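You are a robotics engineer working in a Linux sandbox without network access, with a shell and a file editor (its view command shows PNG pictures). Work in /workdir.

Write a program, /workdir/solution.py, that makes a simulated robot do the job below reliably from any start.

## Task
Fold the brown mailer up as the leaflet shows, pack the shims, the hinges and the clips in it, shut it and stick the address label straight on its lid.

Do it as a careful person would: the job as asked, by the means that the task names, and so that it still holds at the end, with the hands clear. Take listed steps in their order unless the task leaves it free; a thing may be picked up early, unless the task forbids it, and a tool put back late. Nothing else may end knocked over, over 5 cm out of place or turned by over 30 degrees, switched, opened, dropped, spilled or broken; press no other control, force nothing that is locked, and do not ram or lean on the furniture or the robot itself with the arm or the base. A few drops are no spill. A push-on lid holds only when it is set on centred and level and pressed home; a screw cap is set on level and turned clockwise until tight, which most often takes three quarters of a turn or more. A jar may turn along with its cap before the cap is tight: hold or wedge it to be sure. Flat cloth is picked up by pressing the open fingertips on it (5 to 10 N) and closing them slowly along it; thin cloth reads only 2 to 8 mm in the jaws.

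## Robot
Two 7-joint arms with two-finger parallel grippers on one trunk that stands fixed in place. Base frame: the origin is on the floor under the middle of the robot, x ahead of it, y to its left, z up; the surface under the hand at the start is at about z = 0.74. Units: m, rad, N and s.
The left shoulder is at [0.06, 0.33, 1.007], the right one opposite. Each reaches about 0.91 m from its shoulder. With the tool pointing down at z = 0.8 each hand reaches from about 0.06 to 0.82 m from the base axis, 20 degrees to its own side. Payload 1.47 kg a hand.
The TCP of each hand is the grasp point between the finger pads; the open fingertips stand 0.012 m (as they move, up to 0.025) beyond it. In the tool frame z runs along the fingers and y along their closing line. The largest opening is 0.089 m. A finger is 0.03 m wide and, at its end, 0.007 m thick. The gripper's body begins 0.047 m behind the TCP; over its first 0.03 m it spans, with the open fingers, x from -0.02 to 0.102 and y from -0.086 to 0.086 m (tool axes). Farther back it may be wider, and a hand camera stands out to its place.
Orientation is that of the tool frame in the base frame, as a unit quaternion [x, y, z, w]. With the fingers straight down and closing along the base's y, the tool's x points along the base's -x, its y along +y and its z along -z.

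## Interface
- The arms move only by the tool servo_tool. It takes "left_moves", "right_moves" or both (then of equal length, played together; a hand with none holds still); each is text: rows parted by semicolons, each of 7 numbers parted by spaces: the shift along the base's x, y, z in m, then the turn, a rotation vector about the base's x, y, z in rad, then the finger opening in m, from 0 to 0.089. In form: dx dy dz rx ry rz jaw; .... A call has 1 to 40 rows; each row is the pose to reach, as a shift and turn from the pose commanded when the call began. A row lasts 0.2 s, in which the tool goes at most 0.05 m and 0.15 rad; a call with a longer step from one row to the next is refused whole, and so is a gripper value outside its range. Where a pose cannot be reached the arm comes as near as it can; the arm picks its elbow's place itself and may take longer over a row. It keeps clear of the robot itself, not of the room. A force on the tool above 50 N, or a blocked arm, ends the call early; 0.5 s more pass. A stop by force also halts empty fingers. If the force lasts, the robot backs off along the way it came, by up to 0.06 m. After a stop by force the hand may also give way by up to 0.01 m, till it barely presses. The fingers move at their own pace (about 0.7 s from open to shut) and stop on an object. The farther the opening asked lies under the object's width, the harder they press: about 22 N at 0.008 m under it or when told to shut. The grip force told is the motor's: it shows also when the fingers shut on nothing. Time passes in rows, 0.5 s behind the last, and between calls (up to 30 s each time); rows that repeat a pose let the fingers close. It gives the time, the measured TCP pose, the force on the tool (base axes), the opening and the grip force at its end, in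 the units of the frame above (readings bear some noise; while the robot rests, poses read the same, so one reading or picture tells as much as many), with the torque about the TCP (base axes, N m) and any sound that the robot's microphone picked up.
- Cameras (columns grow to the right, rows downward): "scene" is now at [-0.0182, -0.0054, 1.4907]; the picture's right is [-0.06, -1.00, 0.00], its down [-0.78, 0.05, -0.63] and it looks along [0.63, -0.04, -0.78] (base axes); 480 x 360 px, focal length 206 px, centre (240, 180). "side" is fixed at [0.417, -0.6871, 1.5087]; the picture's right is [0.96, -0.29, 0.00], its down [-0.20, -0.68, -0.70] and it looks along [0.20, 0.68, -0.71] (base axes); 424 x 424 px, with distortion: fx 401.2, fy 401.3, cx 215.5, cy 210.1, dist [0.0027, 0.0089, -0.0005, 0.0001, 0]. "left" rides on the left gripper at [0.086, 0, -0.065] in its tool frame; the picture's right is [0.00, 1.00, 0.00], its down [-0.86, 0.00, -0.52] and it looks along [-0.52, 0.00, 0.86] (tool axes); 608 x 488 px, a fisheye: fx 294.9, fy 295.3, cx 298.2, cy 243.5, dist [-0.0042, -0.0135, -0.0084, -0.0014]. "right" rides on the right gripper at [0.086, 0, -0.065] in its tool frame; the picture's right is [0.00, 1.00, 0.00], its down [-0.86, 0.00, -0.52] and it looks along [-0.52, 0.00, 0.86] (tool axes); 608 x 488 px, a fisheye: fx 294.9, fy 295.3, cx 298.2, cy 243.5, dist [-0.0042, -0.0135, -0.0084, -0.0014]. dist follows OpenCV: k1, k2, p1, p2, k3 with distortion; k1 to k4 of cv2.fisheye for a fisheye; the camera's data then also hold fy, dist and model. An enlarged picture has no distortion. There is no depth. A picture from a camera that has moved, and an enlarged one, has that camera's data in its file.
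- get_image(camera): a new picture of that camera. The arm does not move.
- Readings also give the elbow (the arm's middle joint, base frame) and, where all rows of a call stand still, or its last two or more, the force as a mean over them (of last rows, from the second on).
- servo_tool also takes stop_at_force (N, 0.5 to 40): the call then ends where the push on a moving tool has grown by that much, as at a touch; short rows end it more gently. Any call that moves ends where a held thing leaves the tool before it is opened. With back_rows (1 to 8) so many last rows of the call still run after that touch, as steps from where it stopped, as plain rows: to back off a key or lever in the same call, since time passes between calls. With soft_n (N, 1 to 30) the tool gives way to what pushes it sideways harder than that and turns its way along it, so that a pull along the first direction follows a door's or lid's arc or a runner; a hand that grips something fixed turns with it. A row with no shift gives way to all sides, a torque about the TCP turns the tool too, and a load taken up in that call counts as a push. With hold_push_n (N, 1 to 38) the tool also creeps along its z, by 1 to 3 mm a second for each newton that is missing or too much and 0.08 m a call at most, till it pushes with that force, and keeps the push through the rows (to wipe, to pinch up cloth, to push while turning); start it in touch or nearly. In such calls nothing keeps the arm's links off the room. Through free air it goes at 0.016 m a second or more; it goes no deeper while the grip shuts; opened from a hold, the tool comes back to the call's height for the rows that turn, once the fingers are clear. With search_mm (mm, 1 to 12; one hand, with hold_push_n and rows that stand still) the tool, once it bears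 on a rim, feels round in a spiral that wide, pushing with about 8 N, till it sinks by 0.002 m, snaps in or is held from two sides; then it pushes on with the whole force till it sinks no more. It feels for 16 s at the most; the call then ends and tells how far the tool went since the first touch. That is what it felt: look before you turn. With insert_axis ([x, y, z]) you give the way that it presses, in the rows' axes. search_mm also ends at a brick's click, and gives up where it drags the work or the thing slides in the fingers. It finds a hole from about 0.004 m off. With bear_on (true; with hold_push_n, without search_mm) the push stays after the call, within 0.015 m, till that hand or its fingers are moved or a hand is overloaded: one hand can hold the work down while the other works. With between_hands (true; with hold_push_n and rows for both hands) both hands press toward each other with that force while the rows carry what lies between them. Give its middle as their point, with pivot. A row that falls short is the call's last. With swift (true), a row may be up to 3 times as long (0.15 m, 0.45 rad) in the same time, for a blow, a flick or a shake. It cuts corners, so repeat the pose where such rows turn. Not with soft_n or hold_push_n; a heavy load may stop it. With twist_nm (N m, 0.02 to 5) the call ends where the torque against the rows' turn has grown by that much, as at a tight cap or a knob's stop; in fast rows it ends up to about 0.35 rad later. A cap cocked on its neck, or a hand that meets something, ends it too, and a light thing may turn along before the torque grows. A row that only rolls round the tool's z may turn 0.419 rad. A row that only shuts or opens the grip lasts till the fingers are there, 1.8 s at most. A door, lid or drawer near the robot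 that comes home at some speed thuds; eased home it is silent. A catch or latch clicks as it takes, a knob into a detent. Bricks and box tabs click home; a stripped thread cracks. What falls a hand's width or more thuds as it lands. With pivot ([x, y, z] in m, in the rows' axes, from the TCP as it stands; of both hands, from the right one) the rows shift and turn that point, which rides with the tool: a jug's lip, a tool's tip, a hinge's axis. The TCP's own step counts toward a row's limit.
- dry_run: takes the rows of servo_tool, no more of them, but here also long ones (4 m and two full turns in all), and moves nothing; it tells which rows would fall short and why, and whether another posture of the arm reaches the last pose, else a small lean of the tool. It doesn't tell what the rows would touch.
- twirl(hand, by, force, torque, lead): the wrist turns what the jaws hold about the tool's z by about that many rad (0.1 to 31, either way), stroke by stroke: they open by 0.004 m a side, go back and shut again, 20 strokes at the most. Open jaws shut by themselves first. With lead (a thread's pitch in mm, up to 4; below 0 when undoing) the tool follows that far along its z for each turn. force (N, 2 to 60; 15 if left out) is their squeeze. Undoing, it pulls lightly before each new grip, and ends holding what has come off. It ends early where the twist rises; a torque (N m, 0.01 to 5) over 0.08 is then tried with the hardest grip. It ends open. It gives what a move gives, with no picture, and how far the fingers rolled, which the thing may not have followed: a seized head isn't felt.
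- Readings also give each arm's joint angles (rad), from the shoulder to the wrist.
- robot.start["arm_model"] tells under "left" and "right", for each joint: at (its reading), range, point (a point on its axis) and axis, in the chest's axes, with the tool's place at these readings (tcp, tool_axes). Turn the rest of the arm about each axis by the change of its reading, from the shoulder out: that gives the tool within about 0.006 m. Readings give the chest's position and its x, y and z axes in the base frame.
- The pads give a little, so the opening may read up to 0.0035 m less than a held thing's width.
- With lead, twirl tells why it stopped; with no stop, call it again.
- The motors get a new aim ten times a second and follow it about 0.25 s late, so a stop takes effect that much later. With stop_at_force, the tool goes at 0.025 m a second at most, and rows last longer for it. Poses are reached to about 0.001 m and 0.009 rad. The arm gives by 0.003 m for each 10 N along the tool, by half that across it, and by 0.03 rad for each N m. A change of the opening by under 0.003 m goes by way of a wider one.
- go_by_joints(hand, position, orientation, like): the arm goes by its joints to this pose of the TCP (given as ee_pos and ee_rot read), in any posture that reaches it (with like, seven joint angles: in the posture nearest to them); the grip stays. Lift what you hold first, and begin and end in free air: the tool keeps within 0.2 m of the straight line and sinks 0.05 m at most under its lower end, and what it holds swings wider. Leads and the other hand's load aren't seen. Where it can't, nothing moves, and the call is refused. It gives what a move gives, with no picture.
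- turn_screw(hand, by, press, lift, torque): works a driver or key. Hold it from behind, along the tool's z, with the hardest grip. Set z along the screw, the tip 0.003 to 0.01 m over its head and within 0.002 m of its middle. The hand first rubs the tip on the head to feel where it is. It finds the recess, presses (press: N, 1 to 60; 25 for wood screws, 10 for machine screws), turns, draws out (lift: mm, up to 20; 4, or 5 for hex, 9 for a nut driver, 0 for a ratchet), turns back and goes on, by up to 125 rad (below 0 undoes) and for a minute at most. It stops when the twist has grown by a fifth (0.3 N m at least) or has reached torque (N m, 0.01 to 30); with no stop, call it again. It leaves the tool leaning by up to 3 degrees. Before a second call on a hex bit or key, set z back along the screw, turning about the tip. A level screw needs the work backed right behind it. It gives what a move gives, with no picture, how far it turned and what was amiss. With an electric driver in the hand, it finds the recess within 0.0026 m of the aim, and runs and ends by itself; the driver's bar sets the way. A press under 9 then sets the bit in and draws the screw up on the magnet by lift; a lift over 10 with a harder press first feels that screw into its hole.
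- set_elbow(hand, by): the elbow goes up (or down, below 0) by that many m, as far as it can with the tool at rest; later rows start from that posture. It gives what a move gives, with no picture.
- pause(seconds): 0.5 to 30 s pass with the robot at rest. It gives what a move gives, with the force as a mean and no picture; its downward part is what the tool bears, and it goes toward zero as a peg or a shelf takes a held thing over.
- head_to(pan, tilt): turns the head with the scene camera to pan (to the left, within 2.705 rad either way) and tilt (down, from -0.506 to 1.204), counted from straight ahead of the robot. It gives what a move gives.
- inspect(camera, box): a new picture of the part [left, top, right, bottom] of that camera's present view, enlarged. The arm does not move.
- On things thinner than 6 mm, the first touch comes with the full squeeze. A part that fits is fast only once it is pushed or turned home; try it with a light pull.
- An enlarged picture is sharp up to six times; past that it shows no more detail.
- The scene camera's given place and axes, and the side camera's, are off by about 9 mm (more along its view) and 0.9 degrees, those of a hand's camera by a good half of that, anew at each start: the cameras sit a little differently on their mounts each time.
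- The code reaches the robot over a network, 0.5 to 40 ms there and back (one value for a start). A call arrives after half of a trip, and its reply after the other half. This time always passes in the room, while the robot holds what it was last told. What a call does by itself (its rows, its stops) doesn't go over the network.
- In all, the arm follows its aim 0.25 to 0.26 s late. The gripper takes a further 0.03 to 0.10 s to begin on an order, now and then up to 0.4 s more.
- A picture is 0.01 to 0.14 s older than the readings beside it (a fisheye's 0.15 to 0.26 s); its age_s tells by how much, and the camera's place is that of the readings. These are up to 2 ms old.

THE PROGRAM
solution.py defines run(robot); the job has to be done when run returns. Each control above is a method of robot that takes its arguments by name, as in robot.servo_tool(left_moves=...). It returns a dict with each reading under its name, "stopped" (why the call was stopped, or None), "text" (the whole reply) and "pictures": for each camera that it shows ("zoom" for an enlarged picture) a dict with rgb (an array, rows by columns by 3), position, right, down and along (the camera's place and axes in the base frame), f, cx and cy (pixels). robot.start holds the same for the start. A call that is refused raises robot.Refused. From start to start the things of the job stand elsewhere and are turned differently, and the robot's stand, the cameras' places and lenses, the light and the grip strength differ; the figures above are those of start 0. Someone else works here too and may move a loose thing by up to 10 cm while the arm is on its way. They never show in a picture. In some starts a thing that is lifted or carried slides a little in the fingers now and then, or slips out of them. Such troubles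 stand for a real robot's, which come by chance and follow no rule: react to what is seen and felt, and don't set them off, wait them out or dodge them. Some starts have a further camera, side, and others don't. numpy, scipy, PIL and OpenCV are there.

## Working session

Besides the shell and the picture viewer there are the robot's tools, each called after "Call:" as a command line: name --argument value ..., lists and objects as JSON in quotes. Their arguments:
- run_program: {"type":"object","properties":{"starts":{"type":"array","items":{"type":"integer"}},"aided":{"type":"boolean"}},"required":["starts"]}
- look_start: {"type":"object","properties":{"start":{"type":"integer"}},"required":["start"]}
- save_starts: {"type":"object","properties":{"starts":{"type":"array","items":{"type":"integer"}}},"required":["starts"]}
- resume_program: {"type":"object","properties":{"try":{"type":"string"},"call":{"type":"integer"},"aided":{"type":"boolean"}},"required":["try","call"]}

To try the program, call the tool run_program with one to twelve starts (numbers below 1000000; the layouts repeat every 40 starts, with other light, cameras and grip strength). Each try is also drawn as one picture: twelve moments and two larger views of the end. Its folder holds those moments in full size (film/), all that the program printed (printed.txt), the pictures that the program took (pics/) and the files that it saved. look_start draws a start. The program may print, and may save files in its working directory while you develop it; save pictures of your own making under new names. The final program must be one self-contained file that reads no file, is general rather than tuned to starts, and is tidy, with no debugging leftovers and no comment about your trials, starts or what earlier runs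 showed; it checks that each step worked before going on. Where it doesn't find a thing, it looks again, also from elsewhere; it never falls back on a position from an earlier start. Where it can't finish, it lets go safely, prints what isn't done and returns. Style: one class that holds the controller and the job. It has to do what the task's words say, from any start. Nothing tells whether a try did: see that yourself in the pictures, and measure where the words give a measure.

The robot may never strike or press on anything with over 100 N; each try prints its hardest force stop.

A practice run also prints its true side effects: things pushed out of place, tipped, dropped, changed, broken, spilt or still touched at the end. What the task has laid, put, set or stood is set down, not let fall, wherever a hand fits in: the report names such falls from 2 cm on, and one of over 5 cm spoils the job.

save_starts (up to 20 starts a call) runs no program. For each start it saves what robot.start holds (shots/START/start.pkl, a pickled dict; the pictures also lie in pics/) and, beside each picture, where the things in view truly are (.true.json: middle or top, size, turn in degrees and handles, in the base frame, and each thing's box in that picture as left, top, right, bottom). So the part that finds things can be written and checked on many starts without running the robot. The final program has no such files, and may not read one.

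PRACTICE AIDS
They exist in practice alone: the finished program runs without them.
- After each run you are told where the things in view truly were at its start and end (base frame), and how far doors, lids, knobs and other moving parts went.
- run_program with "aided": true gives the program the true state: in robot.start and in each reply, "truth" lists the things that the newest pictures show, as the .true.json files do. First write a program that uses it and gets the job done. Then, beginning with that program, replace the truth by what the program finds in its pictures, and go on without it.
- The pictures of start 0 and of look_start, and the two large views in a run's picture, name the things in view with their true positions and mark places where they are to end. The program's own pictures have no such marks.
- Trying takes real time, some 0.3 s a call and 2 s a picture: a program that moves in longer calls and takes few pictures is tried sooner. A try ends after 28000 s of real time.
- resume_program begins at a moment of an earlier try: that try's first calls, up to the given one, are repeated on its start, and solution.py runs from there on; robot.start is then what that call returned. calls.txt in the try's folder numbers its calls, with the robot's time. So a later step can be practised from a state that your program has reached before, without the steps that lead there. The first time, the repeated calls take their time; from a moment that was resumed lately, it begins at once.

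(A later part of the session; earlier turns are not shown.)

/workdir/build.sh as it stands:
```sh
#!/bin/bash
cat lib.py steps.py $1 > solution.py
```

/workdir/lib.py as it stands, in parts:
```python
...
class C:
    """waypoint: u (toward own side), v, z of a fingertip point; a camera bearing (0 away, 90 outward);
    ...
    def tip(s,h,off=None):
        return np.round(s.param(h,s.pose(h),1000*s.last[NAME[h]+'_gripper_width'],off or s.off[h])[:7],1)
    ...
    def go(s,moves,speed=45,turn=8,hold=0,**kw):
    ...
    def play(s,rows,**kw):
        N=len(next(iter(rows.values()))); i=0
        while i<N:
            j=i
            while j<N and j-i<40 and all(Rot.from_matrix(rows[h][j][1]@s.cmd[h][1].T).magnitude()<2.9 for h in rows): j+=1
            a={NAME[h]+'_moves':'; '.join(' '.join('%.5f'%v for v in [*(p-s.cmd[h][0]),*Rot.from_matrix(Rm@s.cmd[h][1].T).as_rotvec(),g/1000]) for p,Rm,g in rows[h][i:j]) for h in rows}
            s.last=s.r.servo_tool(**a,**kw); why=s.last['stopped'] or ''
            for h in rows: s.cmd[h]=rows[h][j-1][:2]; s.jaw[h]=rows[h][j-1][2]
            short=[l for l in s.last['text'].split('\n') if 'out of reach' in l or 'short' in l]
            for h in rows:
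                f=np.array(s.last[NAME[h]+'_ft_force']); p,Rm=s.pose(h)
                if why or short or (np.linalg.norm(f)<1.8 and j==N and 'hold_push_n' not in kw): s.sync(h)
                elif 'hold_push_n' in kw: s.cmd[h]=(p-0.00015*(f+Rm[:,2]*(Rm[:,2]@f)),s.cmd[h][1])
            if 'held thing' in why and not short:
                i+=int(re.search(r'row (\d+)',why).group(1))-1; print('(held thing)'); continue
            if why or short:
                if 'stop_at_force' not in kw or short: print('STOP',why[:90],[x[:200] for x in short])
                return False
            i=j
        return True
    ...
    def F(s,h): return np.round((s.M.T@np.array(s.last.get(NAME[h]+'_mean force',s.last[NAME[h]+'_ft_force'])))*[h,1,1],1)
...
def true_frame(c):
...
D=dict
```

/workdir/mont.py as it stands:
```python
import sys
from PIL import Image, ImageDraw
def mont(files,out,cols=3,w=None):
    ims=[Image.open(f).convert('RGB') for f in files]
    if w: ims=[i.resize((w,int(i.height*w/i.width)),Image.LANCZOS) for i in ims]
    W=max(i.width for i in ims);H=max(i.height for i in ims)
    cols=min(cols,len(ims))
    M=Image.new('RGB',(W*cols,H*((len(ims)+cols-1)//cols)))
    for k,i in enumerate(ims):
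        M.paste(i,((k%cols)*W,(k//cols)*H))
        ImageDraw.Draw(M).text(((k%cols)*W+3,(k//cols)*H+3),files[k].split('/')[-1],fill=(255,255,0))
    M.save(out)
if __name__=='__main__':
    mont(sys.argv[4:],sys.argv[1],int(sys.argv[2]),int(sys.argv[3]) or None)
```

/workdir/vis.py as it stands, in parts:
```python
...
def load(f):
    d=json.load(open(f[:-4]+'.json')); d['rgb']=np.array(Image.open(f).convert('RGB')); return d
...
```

Call:
resume_program --try "025_start0" --call 2 --aided true

```text
start 0: the program ran to its end; ended at 45 s after 31 calls; force stops 1, the hardest at 50 N; side effects: parcel is still touched; picture: runs/026_start0/film.png
truly, at the start (base frame, m): brown mailer middle [0.518, -0.03, 0.741], turned -86.0 degrees; shims middle [0.638, 0.327, 0.748], turned 102.0 degrees; brown mailer inside top [0.522, -0.029, 0.743], turned -86.0 degrees; hinges middle [0.754, 0.154, 0.748], turned -61.0 degrees; clips middle [0.505, 0.257, 0.748], turned -161.0 degrees; address label middle [0.646, -0.402, 0.815], turned -117.0 degrees; brown mailer left inner wall middle [0.501, 0.182, 0.741], turned to 0.0 degrees (shut 90.0, open 0.0); brown mailer left wall top middle [0.504, 0.144, 0.741], turned to 0.0 degrees (shut 90.0, open 0.0); brown mailer left outer wall middle [0.507, 0.104, 0.741], turned to -0.0 degrees (shut 90.0, open 0.0); brown mailer left front ear middle [0.419, 0.083, 0.741], turned to -0.0 degrees (shut 90.0, open 0.0); brown mailer right front ear middle [0.437, -0.156, 0.741], turned to -0.0 degrees (shut 90.0, open 0.0); brown mailer left back ear middle [0.598, 0.096, 0.741], turned to 0.0 degrees (shut 90.0, open 0.0); brown mailer right outer wall middle [0.528, -0.164, 0.741], turned to -0.0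 degrees (shut 90.0, open 0.0); brown mailer right wall top middle [0.531, -0.203, 0.741], turned to 0.0 degrees (shut 90.0, open 0.0); brown mailer front wall middle [0.427, -0.037, 0.741], turned to 0.0 degrees (shut 90.0, open 0.0); brown mailer right inner wall middle [0.534, -0.242, 0.741], turned to 0.0 degrees (shut 90.0, open 0.0)
truly, at the end (base frame, m): brown mailer middle [0.476, -0.033, 0.741], turned -95.0 degrees; shims middle [0.638, 0.327, 0.748], turned 102.0 degrees; brown mailer inside top [0.48, -0.033, 0.743], turned -95.0 degrees; hinges middle [0.754, 0.154, 0.748], turned -61.0 degrees; clips middle [0.505, 0.259, 0.748], turned -163.0 degrees; address label middle [0.646, -0.402, 0.815], turned -117.0 degrees; brown mailer back wall middle [0.567, -0.041, 0.742], turned to 0.0 degrees (shut 90.0, open 0.0); brown mailer front wall middle [0.385, -0.025, 0.742], turned to 0.0 degrees (shut 90.0, open 0.0); brown mailer right lid wing middle [0.647, -0.161, 0.742], turned to 0.0 degrees (shut 90.0, open 0.0); brown mailer left outer wall middle [0.487, 0.101, 0.742], turned to 0.1 degrees (shut 90.0, open 0.0); brown mailer left back ear middle [0.576, 0.079, 0.742], turned to 0.0 degrees (shut 90.0, open 0.0); brown mailer left front ear middle [0.396, 0.094, 0.742], turned to 0.2 degrees (shut 90.0, open 0.0); brown mailer right outer wall middle [0.465, -0.167, 0.742], turned to 0.1 degrees (shut 90.0, open 0.0); brown mailer left wall top middle [0.49, 0.14, 0.742], turned to -0.1 degrees (shut 90.0, open 0.0); brown mailer right back ear middle [0.556, -0.16, 0.742], turned to 0.1 degrees (shut 90.0, open 0.0); brown mailer right front ear middle [0.376, -0.145, 0.742], turned to 0.0 degrees (shut 90.0, open 0.0)
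truly, parts that move: brown mailer left inner wall turns from 90 (shut) to 0 (open) degrees: 0 at the start, 0 to 0 on the way, -0 at the end; brown mailer left wall top turns from 90 (shut) to 0 (open) degrees: 0 at the start, -0.1 to 0 on the way, -0.1 at the end; brown mailer left outer wall turns from 90 (shut) to 0 (open) degrees: -0 at the start, -0 to 0.1 on the way, 0.1 at the end; brown mailer left front ear turns from 90 (shut) to 0 (open) degrees: -0 at the start, -0 to 0.2 on the way, 0.2 at the end; brown mailer right front ear turns from 90 (shut) to 0 (open) degrees: -0 at the start, -0 to -0 on the way, 0 at the end; brown mailer left back ear turns from 90 (shut) to 0 (open) degrees: 0 at the start, 0 to 0 on the way, 0 at the end; brown mailer right outer wall turns from 90 (shut) to 0 (open) degrees: -0 at the start, -0 to 0.1 on the way, 0.1 at the end; brown mailer right wall top turns from 90 (shut) to 0 (open) degrees: 0 at the start, 0 to 0 on the way, -0 at the end
pulled t=16 tip [200.1, 56.2, 40.6, -0.2, -0.1, -0.0, 0.0] F [-0.1, -0.3, -0.3] base(5,-5,2 y1 t0)
   hold 3 [-3.2  2.1 20.6] [19.7  9.5  2.6] [ 26.5   1.7 -13.8]
down t=29 tip [86.8, 268.6, 0.3, 83.2, -0.0, 0.2, 15.9] F [1.2, -0.4, 3.9] base(-0,-0,1 y-0 t0)
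touch t=33 tip [82.4, 269.7, 0.3, 83.5, 0.2, 0.3, 16.1] F [4.8, -0.2, 4.8] base(-0,-0,1 y-0 t0)
push t=34 tip [82.3, 269.7, 0.3, 83.3, 0.1, 0.3, 16.1] F [3.8, -0.7, 4.8] base(-0,-0,1 y-0 t0)
STOP stopped in row 11 (left hand): the force on the tool passed its limit at 50 N (the reading []
yaw t=37 tip [82.1, 270.2, 11.3, 92.8, -0.7, 24.4, 16.1] F [1.6, 0.3, 2.6] base(-2,-2,1 y2 t0)
ramp t=40 tip [75.3, 257.3, 19.7, 110.2, -39.9, 11.4, 17.8] F [11.1, -1.2, 16.9] base(-2,1,1 y2 t0)
sw 30 t=41 tip [64.7, 225.1, 84.9, 110.0, -40.4, 9.9, 15.9] F [0.4, 1.8, -0.6] base(-2,1,1 y2 t0)
sw 54 t=42 tip [64.7, 175.8, 146.2, 110.0, -40.3, 9.9, 15.9] F [-1.0, -0.6, -0.4] base(-2,1,1 y2 t0)
sw 70 t=43 tip [64.9, 132.0, 175.1, 110.0, -40.3, 9.9, 15.9] F [0.2, -0.2, 0.3] base(-2,1,1 y2 t0)
rel t=45 tip [124.6, 228.5, 79.1, 109.9, -40.6, 9.9, 15.9] F [-0.7, -0.1, 0.4] base(-2,1,1 y2 t0)
   qL [0.86, 0.54, -0.19, 1.94, 0.17, 0.65, 2.02] qR [-0.2, 0.63, 0.26, 1.75, 0.88, 0.71, 1.36]
```

```bash
cd /workdir; cat runs/026_start0/calls.txt | head -12 | tr '\n' ';' | sed 's/servo_tool//g'; cat > e1.py <<'EOF'
def run(robot):
    c=C(robot); true_frame(c); c.jaw[L]=50
    c.go({L:[D(u=20,v=10,z=12,a=90,w=50),D(z=6)]}); c.go({L:D(z=3.5)},speed=1.5)
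    def mv(dz,**k):
        c.last=robot.servo_tool(left_moves='0 0 %f 0 0 0 0.05'%(dz/1000),**k)
        x=[l for l in c.last['text'].split('\n') if not l.startswith(('left_','right','chest','clock','head','truth'))]
        print(dz,c.F(L).tolist(),c.tip(L)[[0,1,2,6]].tolist(),[y[:80] for y in x if y and len(x)<4])
    for d in (-1,-1,-1,-1,-2,-2,0,-2,-2): mv(d)
    c.last=robot.pause(seconds=3); print('pause',c.F(L))
    for i in range(2):
        c.last=robot.servo_tool(right_moves='0 0 0 0 0 0 0.016;0 0 0 0 0 0 0.016;0 0 0 0 0 0 0.016',hold_push_n=3,insert_axis=[0,0,1]); print('R hold_push',c.F(L),c.last['stopped'])
    for d in (0,2,2,2,2,2): mv(d)
EOF
./build.sh e1.py
```

```text
1 4.2 s go_by_joints;2 7.9 s go_by_joints;3 10.2 s ;4 11.1 s ;5 12.0 s ;6 14.7 s ;7 15.6 s ;8 19.1 s ;9 20.4 s ;10 21.7 s ;11 22.8 s ;12 23.7 s ;
```

Call:
resume_program --try "026_start0" --call 8 --aided true

```text
start 0: the program ran to its end; ended at 37 s after 20 calls; force stops 0; side effects: parcel is still touched; picture: runs/027_start0/film.png
truly, at the start (base frame, m): brown mailer middle [0.518, -0.03, 0.741], turned -86.0 degrees; shims middle [0.638, 0.327, 0.748], turned 102.0 degrees; brown mailer inside top [0.522, -0.029, 0.743], turned -86.0 degrees; hinges middle [0.754, 0.154, 0.748], turned -61.0 degrees; clips middle [0.505, 0.257, 0.748], turned -161.0 degrees; address label middle [0.646, -0.402, 0.815], turned -117.0 degrees; brown mailer left inner wall middle [0.501, 0.182, 0.741], turned to 0.0 degrees (shut 90.0, open 0.0); brown mailer left wall top middle [0.504, 0.144, 0.741], turned to 0.0 degrees (shut 90.0, open 0.0); brown mailer left outer wall middle [0.507, 0.104, 0.741], turned to -0.0 degrees (shut 90.0, open 0.0);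 brown mailer left front ear middle [0.419, 0.083, 0.741], turned to -0.0 degrees (shut 90.0, open 0.0); brown mailer right front ear middle [0.437, -0.156, 0.741], turned to -0.0 degrees (shut 90.0, open 0.0); brown mailer left back ear middle [0.598, 0.096, 0.741], turned to 0.0 degrees (shut 90.0, open 0.0); brown mailer right outer wall middle [0.528, -0.164, 0.741], turned to -0.0 degrees (shut 90.0, open 0.0); brown mailer right wall top middle [0.531, -0.203, 0.741], turned to 0.0 degrees (shut 90.0, open 0.0); brown mailer front wall middle [0.427, -0.037, 0.741], turned to 0.0 degrees (shut 90.0, open 0.0); brown mailer right inner wall middle [0.534, -0.242, 0.741], turned to 0.0 degrees (shut 90.0, open 0.0)
truly, at the end (base frame, m): brown mailer middle [0.475, -0.035, 0.741], turned -97.0 degrees; shims middle [0.638, 0.327, 0.748], turned 102.0 degrees; brown mailer inside top [0.479, -0.035, 0.743], turned -97.0 degrees; hinges middle [0.754, 0.154, 0.748], turned -61.0 degrees; clips middle [0.505, 0.258, 0.748], turned -162.0 degrees; address label middle [0.646, -0.402, 0.815], turned -117.0 degrees; brown mailer back wall middle [0.566, -0.045, 0.742], turned to 0.0 degrees (shut 90.0, open 0.0); brown mailer right lid wing middle [0.641, -0.169, 0.742], turned to 0.0 degrees (shut 90.0, open 0.0); brown mailer front wall middle [0.384, -0.024, 0.742], turned to 0.0 degrees (shut 90.0, open 0.0); brown mailer left outer wall middle [0.49, 0.099, 0.742], turned to 0.0 degrees (shut 90.0, open 0.0); brown mailer left back ear middle [0.578, 0.074, 0.742], turned to 0.0 degrees (shut 90.0, open 0.0); brown mailer left front ear middle [0.399, 0.095, 0.742], turned to 0.0 degrees (shut 90.0, open 0.0); brown mailer right back ear middle [0.55, -0.164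, 0.742], turned to 0.0 degrees (shut 90.0, open 0.0); brown mailer right outer wall middle [0.459, -0.168, 0.742], turned to 0.0 degrees (shut 90.0, open 0.0); brown mailer left wall top middle [0.495, 0.138, 0.742], turned to -0.0 degrees (shut 90.0, open 0.0); brown mailer right front ear middle [0.371, -0.143, 0.742], turned to 0.0 degrees (shut 90.0, open 0.0)
truly, parts that move: brown mailer left inner wall turns from 90 (shut) to 0 (open) degrees: 0 at the start, 0 to 0 on the way, -0 at the end; brown mailer left wall top turns from 90 (shut) to 0 (open) degrees: 0 at the start, 0 to 0 on the way, -0 at the end; brown mailer left outer wall turns from 90 (shut) to 0 (open) degrees: -0 at the start, -0 to -0 on the way, 0 at the end; brown mailer left front ear turns from 90 (shut) to 0 (open) degrees: -0 at the start, -0 to -0 on the way, 0 at the end; brown mailer right front ear turns from 90 (shut) to 0 (open) degrees: -0 at the start, -0 to -0 on the way, 0 at the end; brown mailer left back ear turns from 90 (shut) to 0 (open) degrees: 0 at the start, 0 to 0 on the way, 0 at the end; brown mailer right outer wall turns from 90 (shut) to 0 (open) degrees: -0 at the start, -0 to -0 on the way, 0 at the end; brown mailer right wall top turns from 90 (shut) to 0 (open) degrees: 0 at the start, 0 to 0 on the way, -0 at the end
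-1 [-0.3, -0.3, 1.9] [19.8, 10.3, 3.1, 49.8] ["left joints allow a turn about the tool's z of: [5.76, -1.571]"]
-1 [0.0, 0.1, 4.4] [19.7, 10.4, 3.0, 49.8] ["left joints allow a turn about the tool's z of: [5.76, -1.571]"]
-1 [2.3, -1.1, 6.8] [19.7, 10.5, 3.1, 50.5] ["left joints allow a turn about the tool's z of: [5.76, -1.571]"]
-1 [2.7, -3.9, 9.1] [19.7, 10.7, 3.0, 50.7] ["left joints allow a turn about the tool's z of: [5.76, -1.571]"]
-2 [2.4, -2.4, 11.7] [19.7, 10.7, 2.9, 50.7] ["left joints allow a turn about the tool's z of: [5.76, -1.571]"]
-2 [4.2, -3.5, 13.7] [19.6, 10.9, 2.7, 51.6] ["left joints allow a turn about the tool's z of: [5.76, -1.571]"]
0 [3.6, -4.3, 15.5] [19.7, 11.0, 2.6, 51.6] ["left joints allow a turn about the tool's z of: [5.76, -1.571]"]
-2 [4.8, -5.7, 18.9] [19.7, 11.2, 2.7, 52.4] ["left joints allow a turn about the tool's z of: [5.76, -1.571]"]
-2 [5.9, -7.1, 22.7] [19.5, 11.6, 2.6, 53.1] ["left joints allow a turn about the tool's z of: [5.76, -1.571]"]
pause [ 5.4 -6.3 22.4]
R hold_push [ 5.8 -6.1 22.4] None
R hold_push [ 5.4 -6.2 22.2] None
0 [5.5, -6.4, 22.4] [19.3, 11.7, 2.5, 52.8] ["left joints allow a turn about the tool's z of: [5.76, -1.571]"]
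2 [4.7, -4.8, 20.0] [19.4, 11.5, 2.7, 52.4] ["left joints allow a turn about the tool's z of: [5.76, -1.571]"]
2 [3.5, -4.4, 16.4] [19.4, 11.4, 2.8, 52.1] ["left joints allow a turn about the tool's z of: [5.76, -1.571]"]
2 [2.2, -3.0, 11.7] [19.2, 11.0, 2.8, 51.1] ["left joints allow a turn about the tool's z of: [5.76, -1.571]"]
2 [1.9, -1.8, 9.1] [19.1, 10.7, 2.9, 50.2] ["left joints allow a turn about the tool's z of: [5.76, -1.571]"]
2 [1.0, 0.4, 4.7] [19.1, 10.6, 3.1, 50.1] ["left joints allow a turn about the tool's z of: [5.76, -1.571]"]
```

```bash
cd /workdir; ls; cat lib.py; cat steps.py; cat e1.py; cat build.sh last.sh
```

```text
build.sh
e1.py
last.sh
lib.py
lib_old.py
mont.py
pics
runs
shots
solution.py
start0
steps.py
tmp
vis.py
import re
import numpy as np, cv2
from scipy.spatial.transform import Rotation as Rot
L,R=-1,1
NAME={L:'left',R:'right'}
DOWN=np.diag([-1.,1,-1])
def Rz(a): return Rot.from_rotvec([0,0,a]).as_matrix()
def Rv(v): return Rot.from_rotvec(v).as_matrix()
def tipz(w): return np.sqrt(55**2-(w/2-9)**2)-30
KEYS=('u','v','z','a','lu','lv','w','ox','oy')
def sind(a): return np.sin(np.radians(a))
def cosd(a): return np.cos(np.radians(a))
def steps(a,b,d): return np.linspace(a,b,int(np.ceil(abs(b-a)/d))+1)
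class C:
    """waypoint: u (toward own side), v, z of a fingertip point; a camera bearing (0 away, 90 outward);
    lu, lv lean of the tip toward +u,+v; w opening; ox, oy offset of the point in the tool (oy outward at a=0)"""
    def __init__(s,robot):
        s.r=robot; s.last=robot.start; s.cmd={}; s.jaw={}; s.off={L:(0,0),R:(0,0)}; s.cams={}
        for h in (L,R):
            s.sync(h); s.jaw[h]=float(np.clip(1000*s.last[NAME[h]+'_gripper_width'],0,89))
    def pose(s,h):
        return np.array(s.last[NAME[h]+'_ee_pos']),Rot.from_quat(s.last[NAME[h]+'_ee_rot']).as_matrix()
    def sync(s,h): s.cmd[h]=s.pose(h)
    def frame(s,c,yaw): s.M=Rz(yaw); s.c=np.array([c[0],c[1],0.74])
    def P(s,u,v,z): return s.c+s.M@np.array([u,v,z])/1000
    def tool(s,h,p):
        u,v,z,a,lu,lv,w,ox,oy=p
        Rm=s.M@Rv(np.radians([lv,-h*lu,0]))@Rz(np.radians(-90-h*a))@DOWN
        return s.P(h*u,v,z)-Rm@np.array([ox,h*oy,tipz(w)])/1000,Rm
    def param(s,h,pose,w,off):
        p,Rm=pose; Q=s.M.T@Rm; z=Q[:,2]
        ax=np.cross([0,0,-1],z); n=np.linalg.norm(ax); rv=ax/max(n,1e-9)*np.arctan2(n,-z[2])
        x=Rv(-rv)@Q[:,0]; a=(np.degrees(np.arctan2(h*x[0],x[1]))+205)%360-205
        q=s.M.T@(p-s.c)*1000+Q@np.array([off[0],h*off[1],tipz(w)])
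        return np.array([h*q[0],q[1],q[2],a,-h*np.degrees(rv[1]),np.degrees(rv[0]),w,*off])
    def tip(s,h,off=None):
        return np.round(s.param(h,s.pose(h),1000*s.last[NAME[h]+'_gripper_width'],off or s.off[h])[:7],1)
    def path(s,h,ways):
        cur=s.param(h,s.cmd[h],s.jaw[h],s.off[h]); out=[]
        for k in ways:
            off=(k.get('ox',cur[7]),k.get('oy',cur[8]))
            a=cur.copy(); a[7:]=off; a[:3]=s.param(h,s.tool(h,cur),cur[6],off)[:3]
            b=np.array([k.get(n,a[i])+k.get('d'+n,0) for i,n in enumerate(KEYS)],float)
            out.append((a,b)); cur=b
        s.off[h]=tuple(cur[7:])
        return out
    def go(s,moves,speed=45,turn=8,hold=0,**kw):
        moves={h:[m] if isinstance(m,dict) else list(m) for h,m in moves.items()}
        n=max(map(len,moves.values()))
        legs={h:s.path(h,m+[{}]*(n-len(m))) for h,m in moves.items()}
        rows={h:[] for h in legs}; jaw=dict(s.jaw)
        for k in range(n):
            m=1
            for h in legs:
                a,b=legs[h][k]; T=[s.tool(h,a+(b-a)*t) for t in np.linspace(0,1,9)]
                for (p0,R0),(p1,R1) in zip(T,T[1:]):
                    m=max(m,8000*np.linalg.norm(p1-p0)/speed,8*np.degrees(Rot.from_matrix(R1@R0.T).magnitude())/turn)
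            m=int(np.ceil(m-1e-3))
            for h in legs:
                a,b=legs[h][k]
                for i in range(1,m+1):
                    p=a+(b-a)*i/m
                    if abs(p[6]-jaw[h])>=3.2 and abs(p[6]-b[6])>=3.2 or i==m: jaw[h]=p[6]
                    rows[h].append((*s.tool(h,p),jaw[h]))
        for h in rows: rows[h]+=[rows[h][-1]]*hold
        return s.play(rows,**kw)
    def play(s,rows,**kw):
        N=len(next(iter(rows.values()))); i=0
        while i<N:
            j=i
            while j<N and j-i<40 and all(Rot.from_matrix(rows[h][j][1]@s.cmd[h][1].T).magnitude()<2.9 for h in rows): j+=1
            a={NAME[h]+'_moves':'; '.join(' '.join('%.5f'%v for v in [*(p-s.cmd[h][0]),*Rot.from_matrix(Rm@s.cmd[h][1].T).as_rotvec(),g/1000]) for p,Rm,g in rows[h][i:j]) for h in rows}
            s.last=s.r.servo_tool(**a,**kw); why=s.last['stopped'] or ''
            for h in rows: s.cmd[h]=rows[h][j-1][:2]; s.jaw[h]=rows[h][j-1][2]
            short=[l for l in s.last['text'].split('\n') if 'out of reach' in l or 'short' in l]
            for h in rows:
                f=np.array(s.last[NAME[h]+'_ft_force']); p,Rm=s.pose(h)
                if why or short or (np.linalg.norm(f)<1.8 and j==N and 'hold_push_n' not in kw): s.sync(h)
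                elif 'hold_push_n' in kw: s.cmd[h]=(p-0.00015*(f+Rm[:,2]*(Rm[:,2]@f)),s.cmd[h][1])
            if 'held thing' in why and not short:
                i+=int(re.search(r'row (\d+)',why).group(1))-1; print('(held thing)'); continue
            if why or short:
                if 'stop_at_force' not in kw or short: print('STOP',why[:90],[x[:200] for x in short])
                return False
            i=j
        return True
    def axis(s,h,d): d=s.M@np.array([h*d[0],d[1],d[2]]); return (d/np.linalg.norm(d)).tolist()
    def press(s,h,F,hold=4): s.go({h:{}},hold=hold,hold_push_n=F,insert_axis=[0,0,-1],bear_on=True)
    def F(s,h): return np.round((s.M.T@np.array(s.last.get(NAME[h]+'_mean force',s.last[NAME[h]+'_ft_force'])))*[h,1,1],1)
    def zoom(s,cam,pt,size):
        if cam not in s.cams: s.cams[cam]=s.r.start['pictures'].get(cam) or s.r.get_image(camera=cam)['pictures'][cam]
        d=s.cams[cam]
        q=np.array([d['right'],d['down'],d['along']])@(s.P(*pt)-np.array(d['position']))
        x,y=d['f']*q[0]/q[2]+d['cx'],d['f']*q[1]/q[2]+d['cy']; w=d['f']*size/2000/q[2]
        s.last={**s.last,**{k:v for k,v in s.r.inspect(camera=cam,box=[int(x-w),int(y-w),int(x+w),int(y+w)]).items() if k=='truth'}}
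    def home(s):
        for h in (L,R):
            q=Rot.from_matrix(Rz(np.pi)@DOWN).as_quat().tolist()
            s.last=s.r.go_by_joints(hand=NAME[h],position=[0.42,-h*0.25,1.0],orientation=q,like=[0.6,0,-0.3,2.1,0,1.1,0.4]); s.sync(h)
    def rep(s,t,h=R): print('%s t=%.0f'%(t,s.last['clock']),'tip',s.tip(h).tolist(),'F',s.F(h).tolist(),ang(s))
    def q(s): print('   qL',np.round(s.last['left_joint angles'],2).tolist(),'qR',np.round(s.last['right_joint angles'],2).tolist())
def ang(c):
    out=[]
    for t in c.last.get('truth',[]):
        n=t['name']
        if n=='brown mailer':
            d=c.M.T@(np.array(t['centre'])-c.c)*1000
            out.append('base(%.0f,%.0f,%.0f y%.0f t%s)'%(*d,t['yaw']-np.degrees(np.arctan2(c.M[1,0],c.M[0,0])),t['tilt']))
        elif 'mailer' in n and abs(t.get('now',0))>1.5:
            out.append(''.join(w[:2] if w in('inner','outer','top','wing','lid','tuck') else w[0].upper() for w in n.split()[2:] if w!='wall')+'=%.0f'%t['now'])
    return ' '.join(out)
def true_frame(c):
    T={t['name']:t for t in c.last['truth']}; m=T['brown mailer']; cc=np.array(m['centre'][:2]); a=np.radians(m['yaw'])
    K={'right inner wall':(212.5,0),'left inner wall':(-212.5,0),'right wall top':(173.8,0),'left wall top':(-173.8,0),'right outer wall':(134.4,0),'left outer wall':(-134.4,0)}
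    A=[(0,0)];B=[cc]
    for k,v in K.items():
        t=T.get('brown mailer '+k)
        if t and t['centre'][2]<0.7435: A.append(np.array(v)/1000);B.append(t['centre'][:2])
    A=np.array(A);B=np.array(B)
    if len(A)>3:
        a0,b0=A-A.mean(0),B-B.mean(0); a=np.arctan2((a0[:,0]*b0[:,1]-a0[:,1]*b0[:,0]).sum(),(a0*b0).sum())
        cc=B.mean(0)-Rz(a)[:2,:2]@A.mean(0)
    c.frame(cc,a)
D=dict
def hold(c,h,F=25,over=30,side=(0,0),**k):
    z=3+15*sind(abs(k.get('lu',0)))
    c.go({h:[D(z=max(c.tip(h)[2],over)),D(**k,ox=0,oy=0),D(z=z+3)]}); c.go({h:D(z=z-2)},speed=1.7)
    lean_on(c,h,F,side)
def lean_on(c,h,F,side=(0,0)):
    for i in range(4):
        f=c.F(h); e=f[:2]-side
        if abs(f[2]-F)<0.15*F and np.hypot(*e)<0.1*F: break
        c.go({h:D(dz=-0.6*(F-f[2]),du=0.9*e[0],dv=0.9*e[1])},speed=5)
    print('   hold',i,c.F(h),c.tip(h)[:3],np.round(c.param(h,c.cmd[h],c.jaw[h],(0,0))[:3],1))
def touch(c,h,n,most=9):
    f0=c.F(h)[:2]@n
    for i in range(int(most/1.3)):
        c.go({h:D(du=-(1.3 if i else 2)*n[0],dv=-(1.3 if i else 2)*n[1],z=0.1)},speed=1.5)
        if c.F(h)[:2]@n-f0>2.2: return True
def under(c,h,e,n,sg,push,r,lean=20,over=30,w=28,lift=15,gap=5):
    """finger 1 lifts the edge at e (normal n), finger 2 (side sg) rolls in below it"""
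    e,n=np.array(e,float),np.array(n,float); a=np.degrees(np.arctan2(n[0],n[1])); a=a-360 if a>150 else a
    t=sg*np.array([cosd(a),-sind(a)]); o=w/2+3.3
    c.go({h:[D(z=max(over,c.tip(h)[2])),D(u=e[0]+4*n[0],v=e[1]+4*n[1],z=over,a=a-sg*gap,lu=0,lv=0,w=w,ox=-15,oy=-sg*o),D(z=3)]})
    c.go({h:D(z=0.1)},speed=1.5); c.rep('down',h)
    ax=c.axis(h,[-n[0],-n[1],0])
    touch(c,h,n); c.rep('touch',h)
    back=lambda z: r-np.sqrt(r*r-z*z)
    Z=[0,2,4,7,lift]; W=[D(dz=b-a_,du=-n[0]*(back(b)-back(a_)),dv=-n[1]*(back(b)-back(a_))) for a_,b in zip(Z,Z[1:])]
    roll=np.degrees(np.arcsin((lift-2.5)/(2*o+3))); l=-t*roll; l2=l-n*lean
    for k,z in zip(W,Z[1:]): k.update(lu=l[0]*max(0,z-2.5)/(lift-2.5),lv=l[1]*max(0,z-2.5)/(lift-2.5))
    c.go({h:{}},hold=2,hold_push_n=push,insert_axis=ax); c.rep('push',h)
    c.go({h:W+[D(a=a+sg*3),D(lu=l2[0],lv=l2[1])]},hold_push_n=push,insert_axis=ax,turn=5); c.rep('yaw',h)
    return n
def swing(c,h,d,r,z0,to,bias,**kw):
    """raise the edge on an arc; d: unit direction from the crease to the edge"""
    t0=np.degrees(np.arcsin(z0/r)); T=steps(t0,to,6); W=[]
    for a,b in zip(T,T[1:]):
        ra,rb=[r-bias*min(1,(x-t0)/30) for x in (a,b)]
        W.append(D(du=d[0]*(rb*cosd(b)-ra*cosd(a)),dv=d[1]*(rb*cosd(b)-ra*cosd(a)),dz=rb*sind(b)-ra*sind(a)))
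    for k in range(0,len(W),4): c.go({h:W[k:k+4]},**kw); c.rep('swing %.0f'%T[min(k+4,len(W))],h)
def run(robot):
    c=C(robot); true_frame(c); c.jaw[L]=50
    c.go({L:[D(u=20,v=10,z=12,a=90,w=50),D(z=6)]}); c.go({L:D(z=3.5)},speed=1.5)
    def mv(dz,**k):
        c.last=robot.servo_tool(left_moves='0 0 %f 0 0 0 0.05'%(dz/1000),**k)
        x=[l for l in c.last['text'].split('\n') if not l.startswith(('left_','right','chest','clock','head','truth'))]
        print(dz,c.F(L).tolist(),c.tip(L)[[0,1,2,6]].tolist(),[y[:80] for y in x if y and len(x)<4])
    for d in (-1,-1,-1,-1,-2,-2,0,-2,-2): mv(d)
    c.last=robot.pause(seconds=3); print('pause',c.F(L))
    for i in range(2):
        c.last=robot.servo_tool(right_moves='0 0 0 0 0 0 0.016;0 0 0 0 0 0 0.016;0 0 0 0 0 0 0.016',hold_push_n=3,insert_axis=[0,0,1]); print('R hold_push',c.F(L),c.last['stopped'])
    for d in (0,2,2,2,2,2): mv(d)
#!/bin/bash
cat lib.py steps.py $1 > solution.py
#!/bin/bash
# last.sh [cols] [width] [glob]: print + montage of the newest run
d=$(ls -d runs/* | sort | tail -1); echo $d
cat $d/printed.txt | cut -c1-400
rm -f tmp/m.png
ls $d/pics/${3:-*zoom.png} >/dev/null 2>&1 && python3 mont.py tmp/m.png ${1:-4} ${2:-400} $d/pics/${3:-*zoom.png}
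```

```bash
cd /workdir; ls runs; ls start0/pics; cat vis.py
```

```text
003_start0
004_start0
005_start0
006_start0
007_start0
008_start0
009_start0
010_start0
010_start17
010_start9
011_start0
012_start0
013_start0
014_start0
015_start14
015_start19
015_start23
015_start31
015_start34
015_start5
016_start0
017_start0
018_start0
019_start0
020_start0
021_start0
022_start0
023_start0
024_start0
025_start0
026_start0
027_start0
000_left.json
000_left.png
000_right.json
000_right.png
000_scene.json
000_scene.png
000_side.json
000_side.png
import numpy as np, cv2, json
from PIL import Image
def load(f):
    d=json.load(open(f[:-4]+'.json')); d['rgb']=np.array(Image.open(f).convert('RGB')); return d
def proj(d,P):
    R=np.array([d['right'],d['down'],d['along']]); q=(P-np.array(d['position']))@R.T
    x,y=q[...,0]/q[...,2],q[...,1]/q[...,2]
    m=d.get('model')
    if m=='fisheye':
        r=np.hypot(q[...,0],q[...,1])+1e-12; t=np.arctan2(r,q[...,2]); k=d['dist']
        td=t*(1+k[0]*t**2+k[1]*t**4+k[2]*t**6+k[3]*t**8); x=q[...,0]/r*td; y=q[...,1]/r*td
    elif m=='radial':
        k1,k2,p1,p2,k3=d['dist']; r2=x*x+y*y; g=1+k1*r2+k2*r2**2+k3*r2**3
        x,y=x*g+2*p1*x*y+p2*(r2+2*x*x),y*g+p1*(r2+2*y*y)+2*p2*x*y
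    return np.stack([d['f']*x+d['cx'],d.get('fy',d['f'])*y+d['cy']],-1)
def rect(d,c,yaw,ur,vr,s,z=0.743):
    u,v=np.meshgrid(np.arange(ur[0],ur[1],1/s),np.arange(vr[1],vr[0],-1/s))
    P=np.stack([c[0]+(u*np.cos(yaw)-v*np.sin(yaw))/1000,c[1]+(u*np.sin(yaw)+v*np.cos(yaw))/1000,0*u+z],-1)
    m=proj(d,P).astype(np.float32)-0.5
    return cv2.remap(d['rgb'],m[...,0],m[...,1],cv2.INTER_CUBIC)
```

View /workdir/start0/pics/000_side.png

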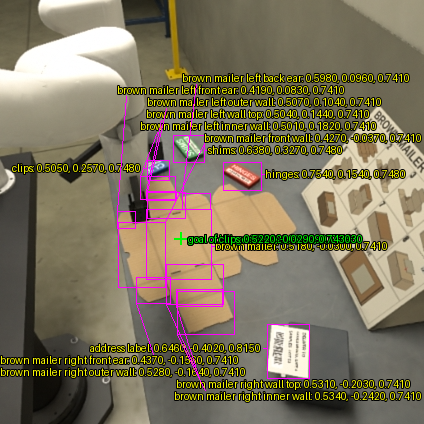

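```bash
cd /workdir; ls runs/026_start0 runs/026_start0/pics runs/026_start0/film; cat runs/026_start0/calls.txt | cut -c1-220; cat runs/026_start0/printed.txt | cut -c1-250; ls tmp; python3 -c "
import json
for t in json.load(open('shots/0/pics/000_scene.true.json')) if True else []: print(t)
" | cut -c1-330
```

```text
runs/026_start0:
calls.txt
film
film.png
pics
printed.txt
solution.py

runs/026_start0/film:
00_0s.png
01_8s.png
02_8s.png
03_15s.png
04_20s.png
05_26s.png
06_26s.png
07_31s.png
08_37s.png
09_42s.png
10_42s.png
11_45s.png

runs/026_start0/pics:
031_side.json
031_side.png
032_zoom.json
032_zoom.png
034_zoom.json
034_zoom.png
039_zoom.json
039_zoom.png
1 4.2 s go_by_joints
2 7.9 s go_by_joints
3 10.2 s servo_tool
4 11.1 s servo_tool
5 12.0 s servo_tool
6 14.7 s servo_tool
7 15.6 s servo_tool
8 19.1 s servo_tool
9 20.4 s servo_tool
10 21.7 s servo_tool
11 22.8 s servo_tool
12 23.7 s servo_tool
13 25.1 s servo_tool
14 26.0 s servo_tool
15 27.5 s servo_tool
16 28.8 s servo_tool
17 29.7 s servo_tool
18 30.4 s servo_tool
19 31.1 s servo_tool
20 31.9 s servo_tool
21 32.6 s servo_tool
22 33.3 s servo_tool
23 34.4 s servo_tool
24 37.1 s servo_tool
25 37.1 s get_image
26 37.1 s inspect
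27 39.7 s servo_tool
28 39.7 s inspect
29 41.0 s servo_tool
30 42.2 s servo_tool
31 43.3 s servo_tool
32 43.3 s inspect
33 45.2 s servo_tool
pulled t=16 tip [200.1, 56.2, 40.6, -0.2, -0.1, -0.0, 0.0] F [-0.1, -0.3, -0.3] base(5,-5,2 y1 t0)
   hold 3 [-3.2  2.1 20.6] [19.7  9.5  2.6] [ 26.5   1.7 -13.8]
down t=29 tip [86.8, 268.6, 0.3, 83.2, -0.0, 0.2, 15.9] F [1.2, -0.4, 3.9] base(-0,-0,1 y-0 t0)
touch t=33 tip [82.4, 269.7, 0.3, 83.5, 0.2, 0.3, 16.1] F [4.8, -0.2, 4.8] base(-0,-0,1 y-0 t0)
push t=34 tip [82.3, 269.7, 0.3, 83.3, 0.1, 0.3, 16.1] F [3.8, -0.7, 4.8] base(-0,-0,1 y-0 t0)
STOP stopped in row 11 (left hand): the force on the tool passed its limit at 50 N (the reading []
yaw t=37 tip [82.1, 270.2, 11.3, 92.8, -0.7, 24.4, 16.1] F [1.6, 0.3, 2.6] base(-2,-2,1 y2 t0)
ramp t=40 tip [75.3, 257.3, 19.7, 110.2, -39.9, 11.4, 17.8] F [11.1, -1.2, 16.9] base(-2,1,1 y2 t0)
sw 30 t=41 tip [64.7, 225.1, 84.9, 110.0, -40.4, 9.9, 15.9] F [0.4, 1.8, -0.6] base(-2,1,1 y2 t0)
sw 54 t=42 tip [64.7, 175.8, 146.2, 110.0, -40.3, 9.9, 15.9] F [-1.0, -0.6, -0.4] base(-2,1,1 y2 t0)
sw 70 t=43 tip [64.9, 132.0, 175.1, 110.0, -40.3, 9.9, 15.9] F [0.2, -0.2, 0.3] base(-2,1,1 y2 t0)
rel t=45 tip [124.6, 228.5, 79.1, 109.9, -40.6, 9.9, 15.9] F [-0.7, -0.1, 0.4] base(-2,1,1 y2 t0)
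   qL [0.86, 0.54, -0.19, 1.94, 0.17, 0.65, 2.02] qR [-0.2, 0.63, 0.26, 1.75, 0.88, 0.71, 1.36]
m.png
ov0.png
ov1.png
ov2.png
r.png
time_s
things
```

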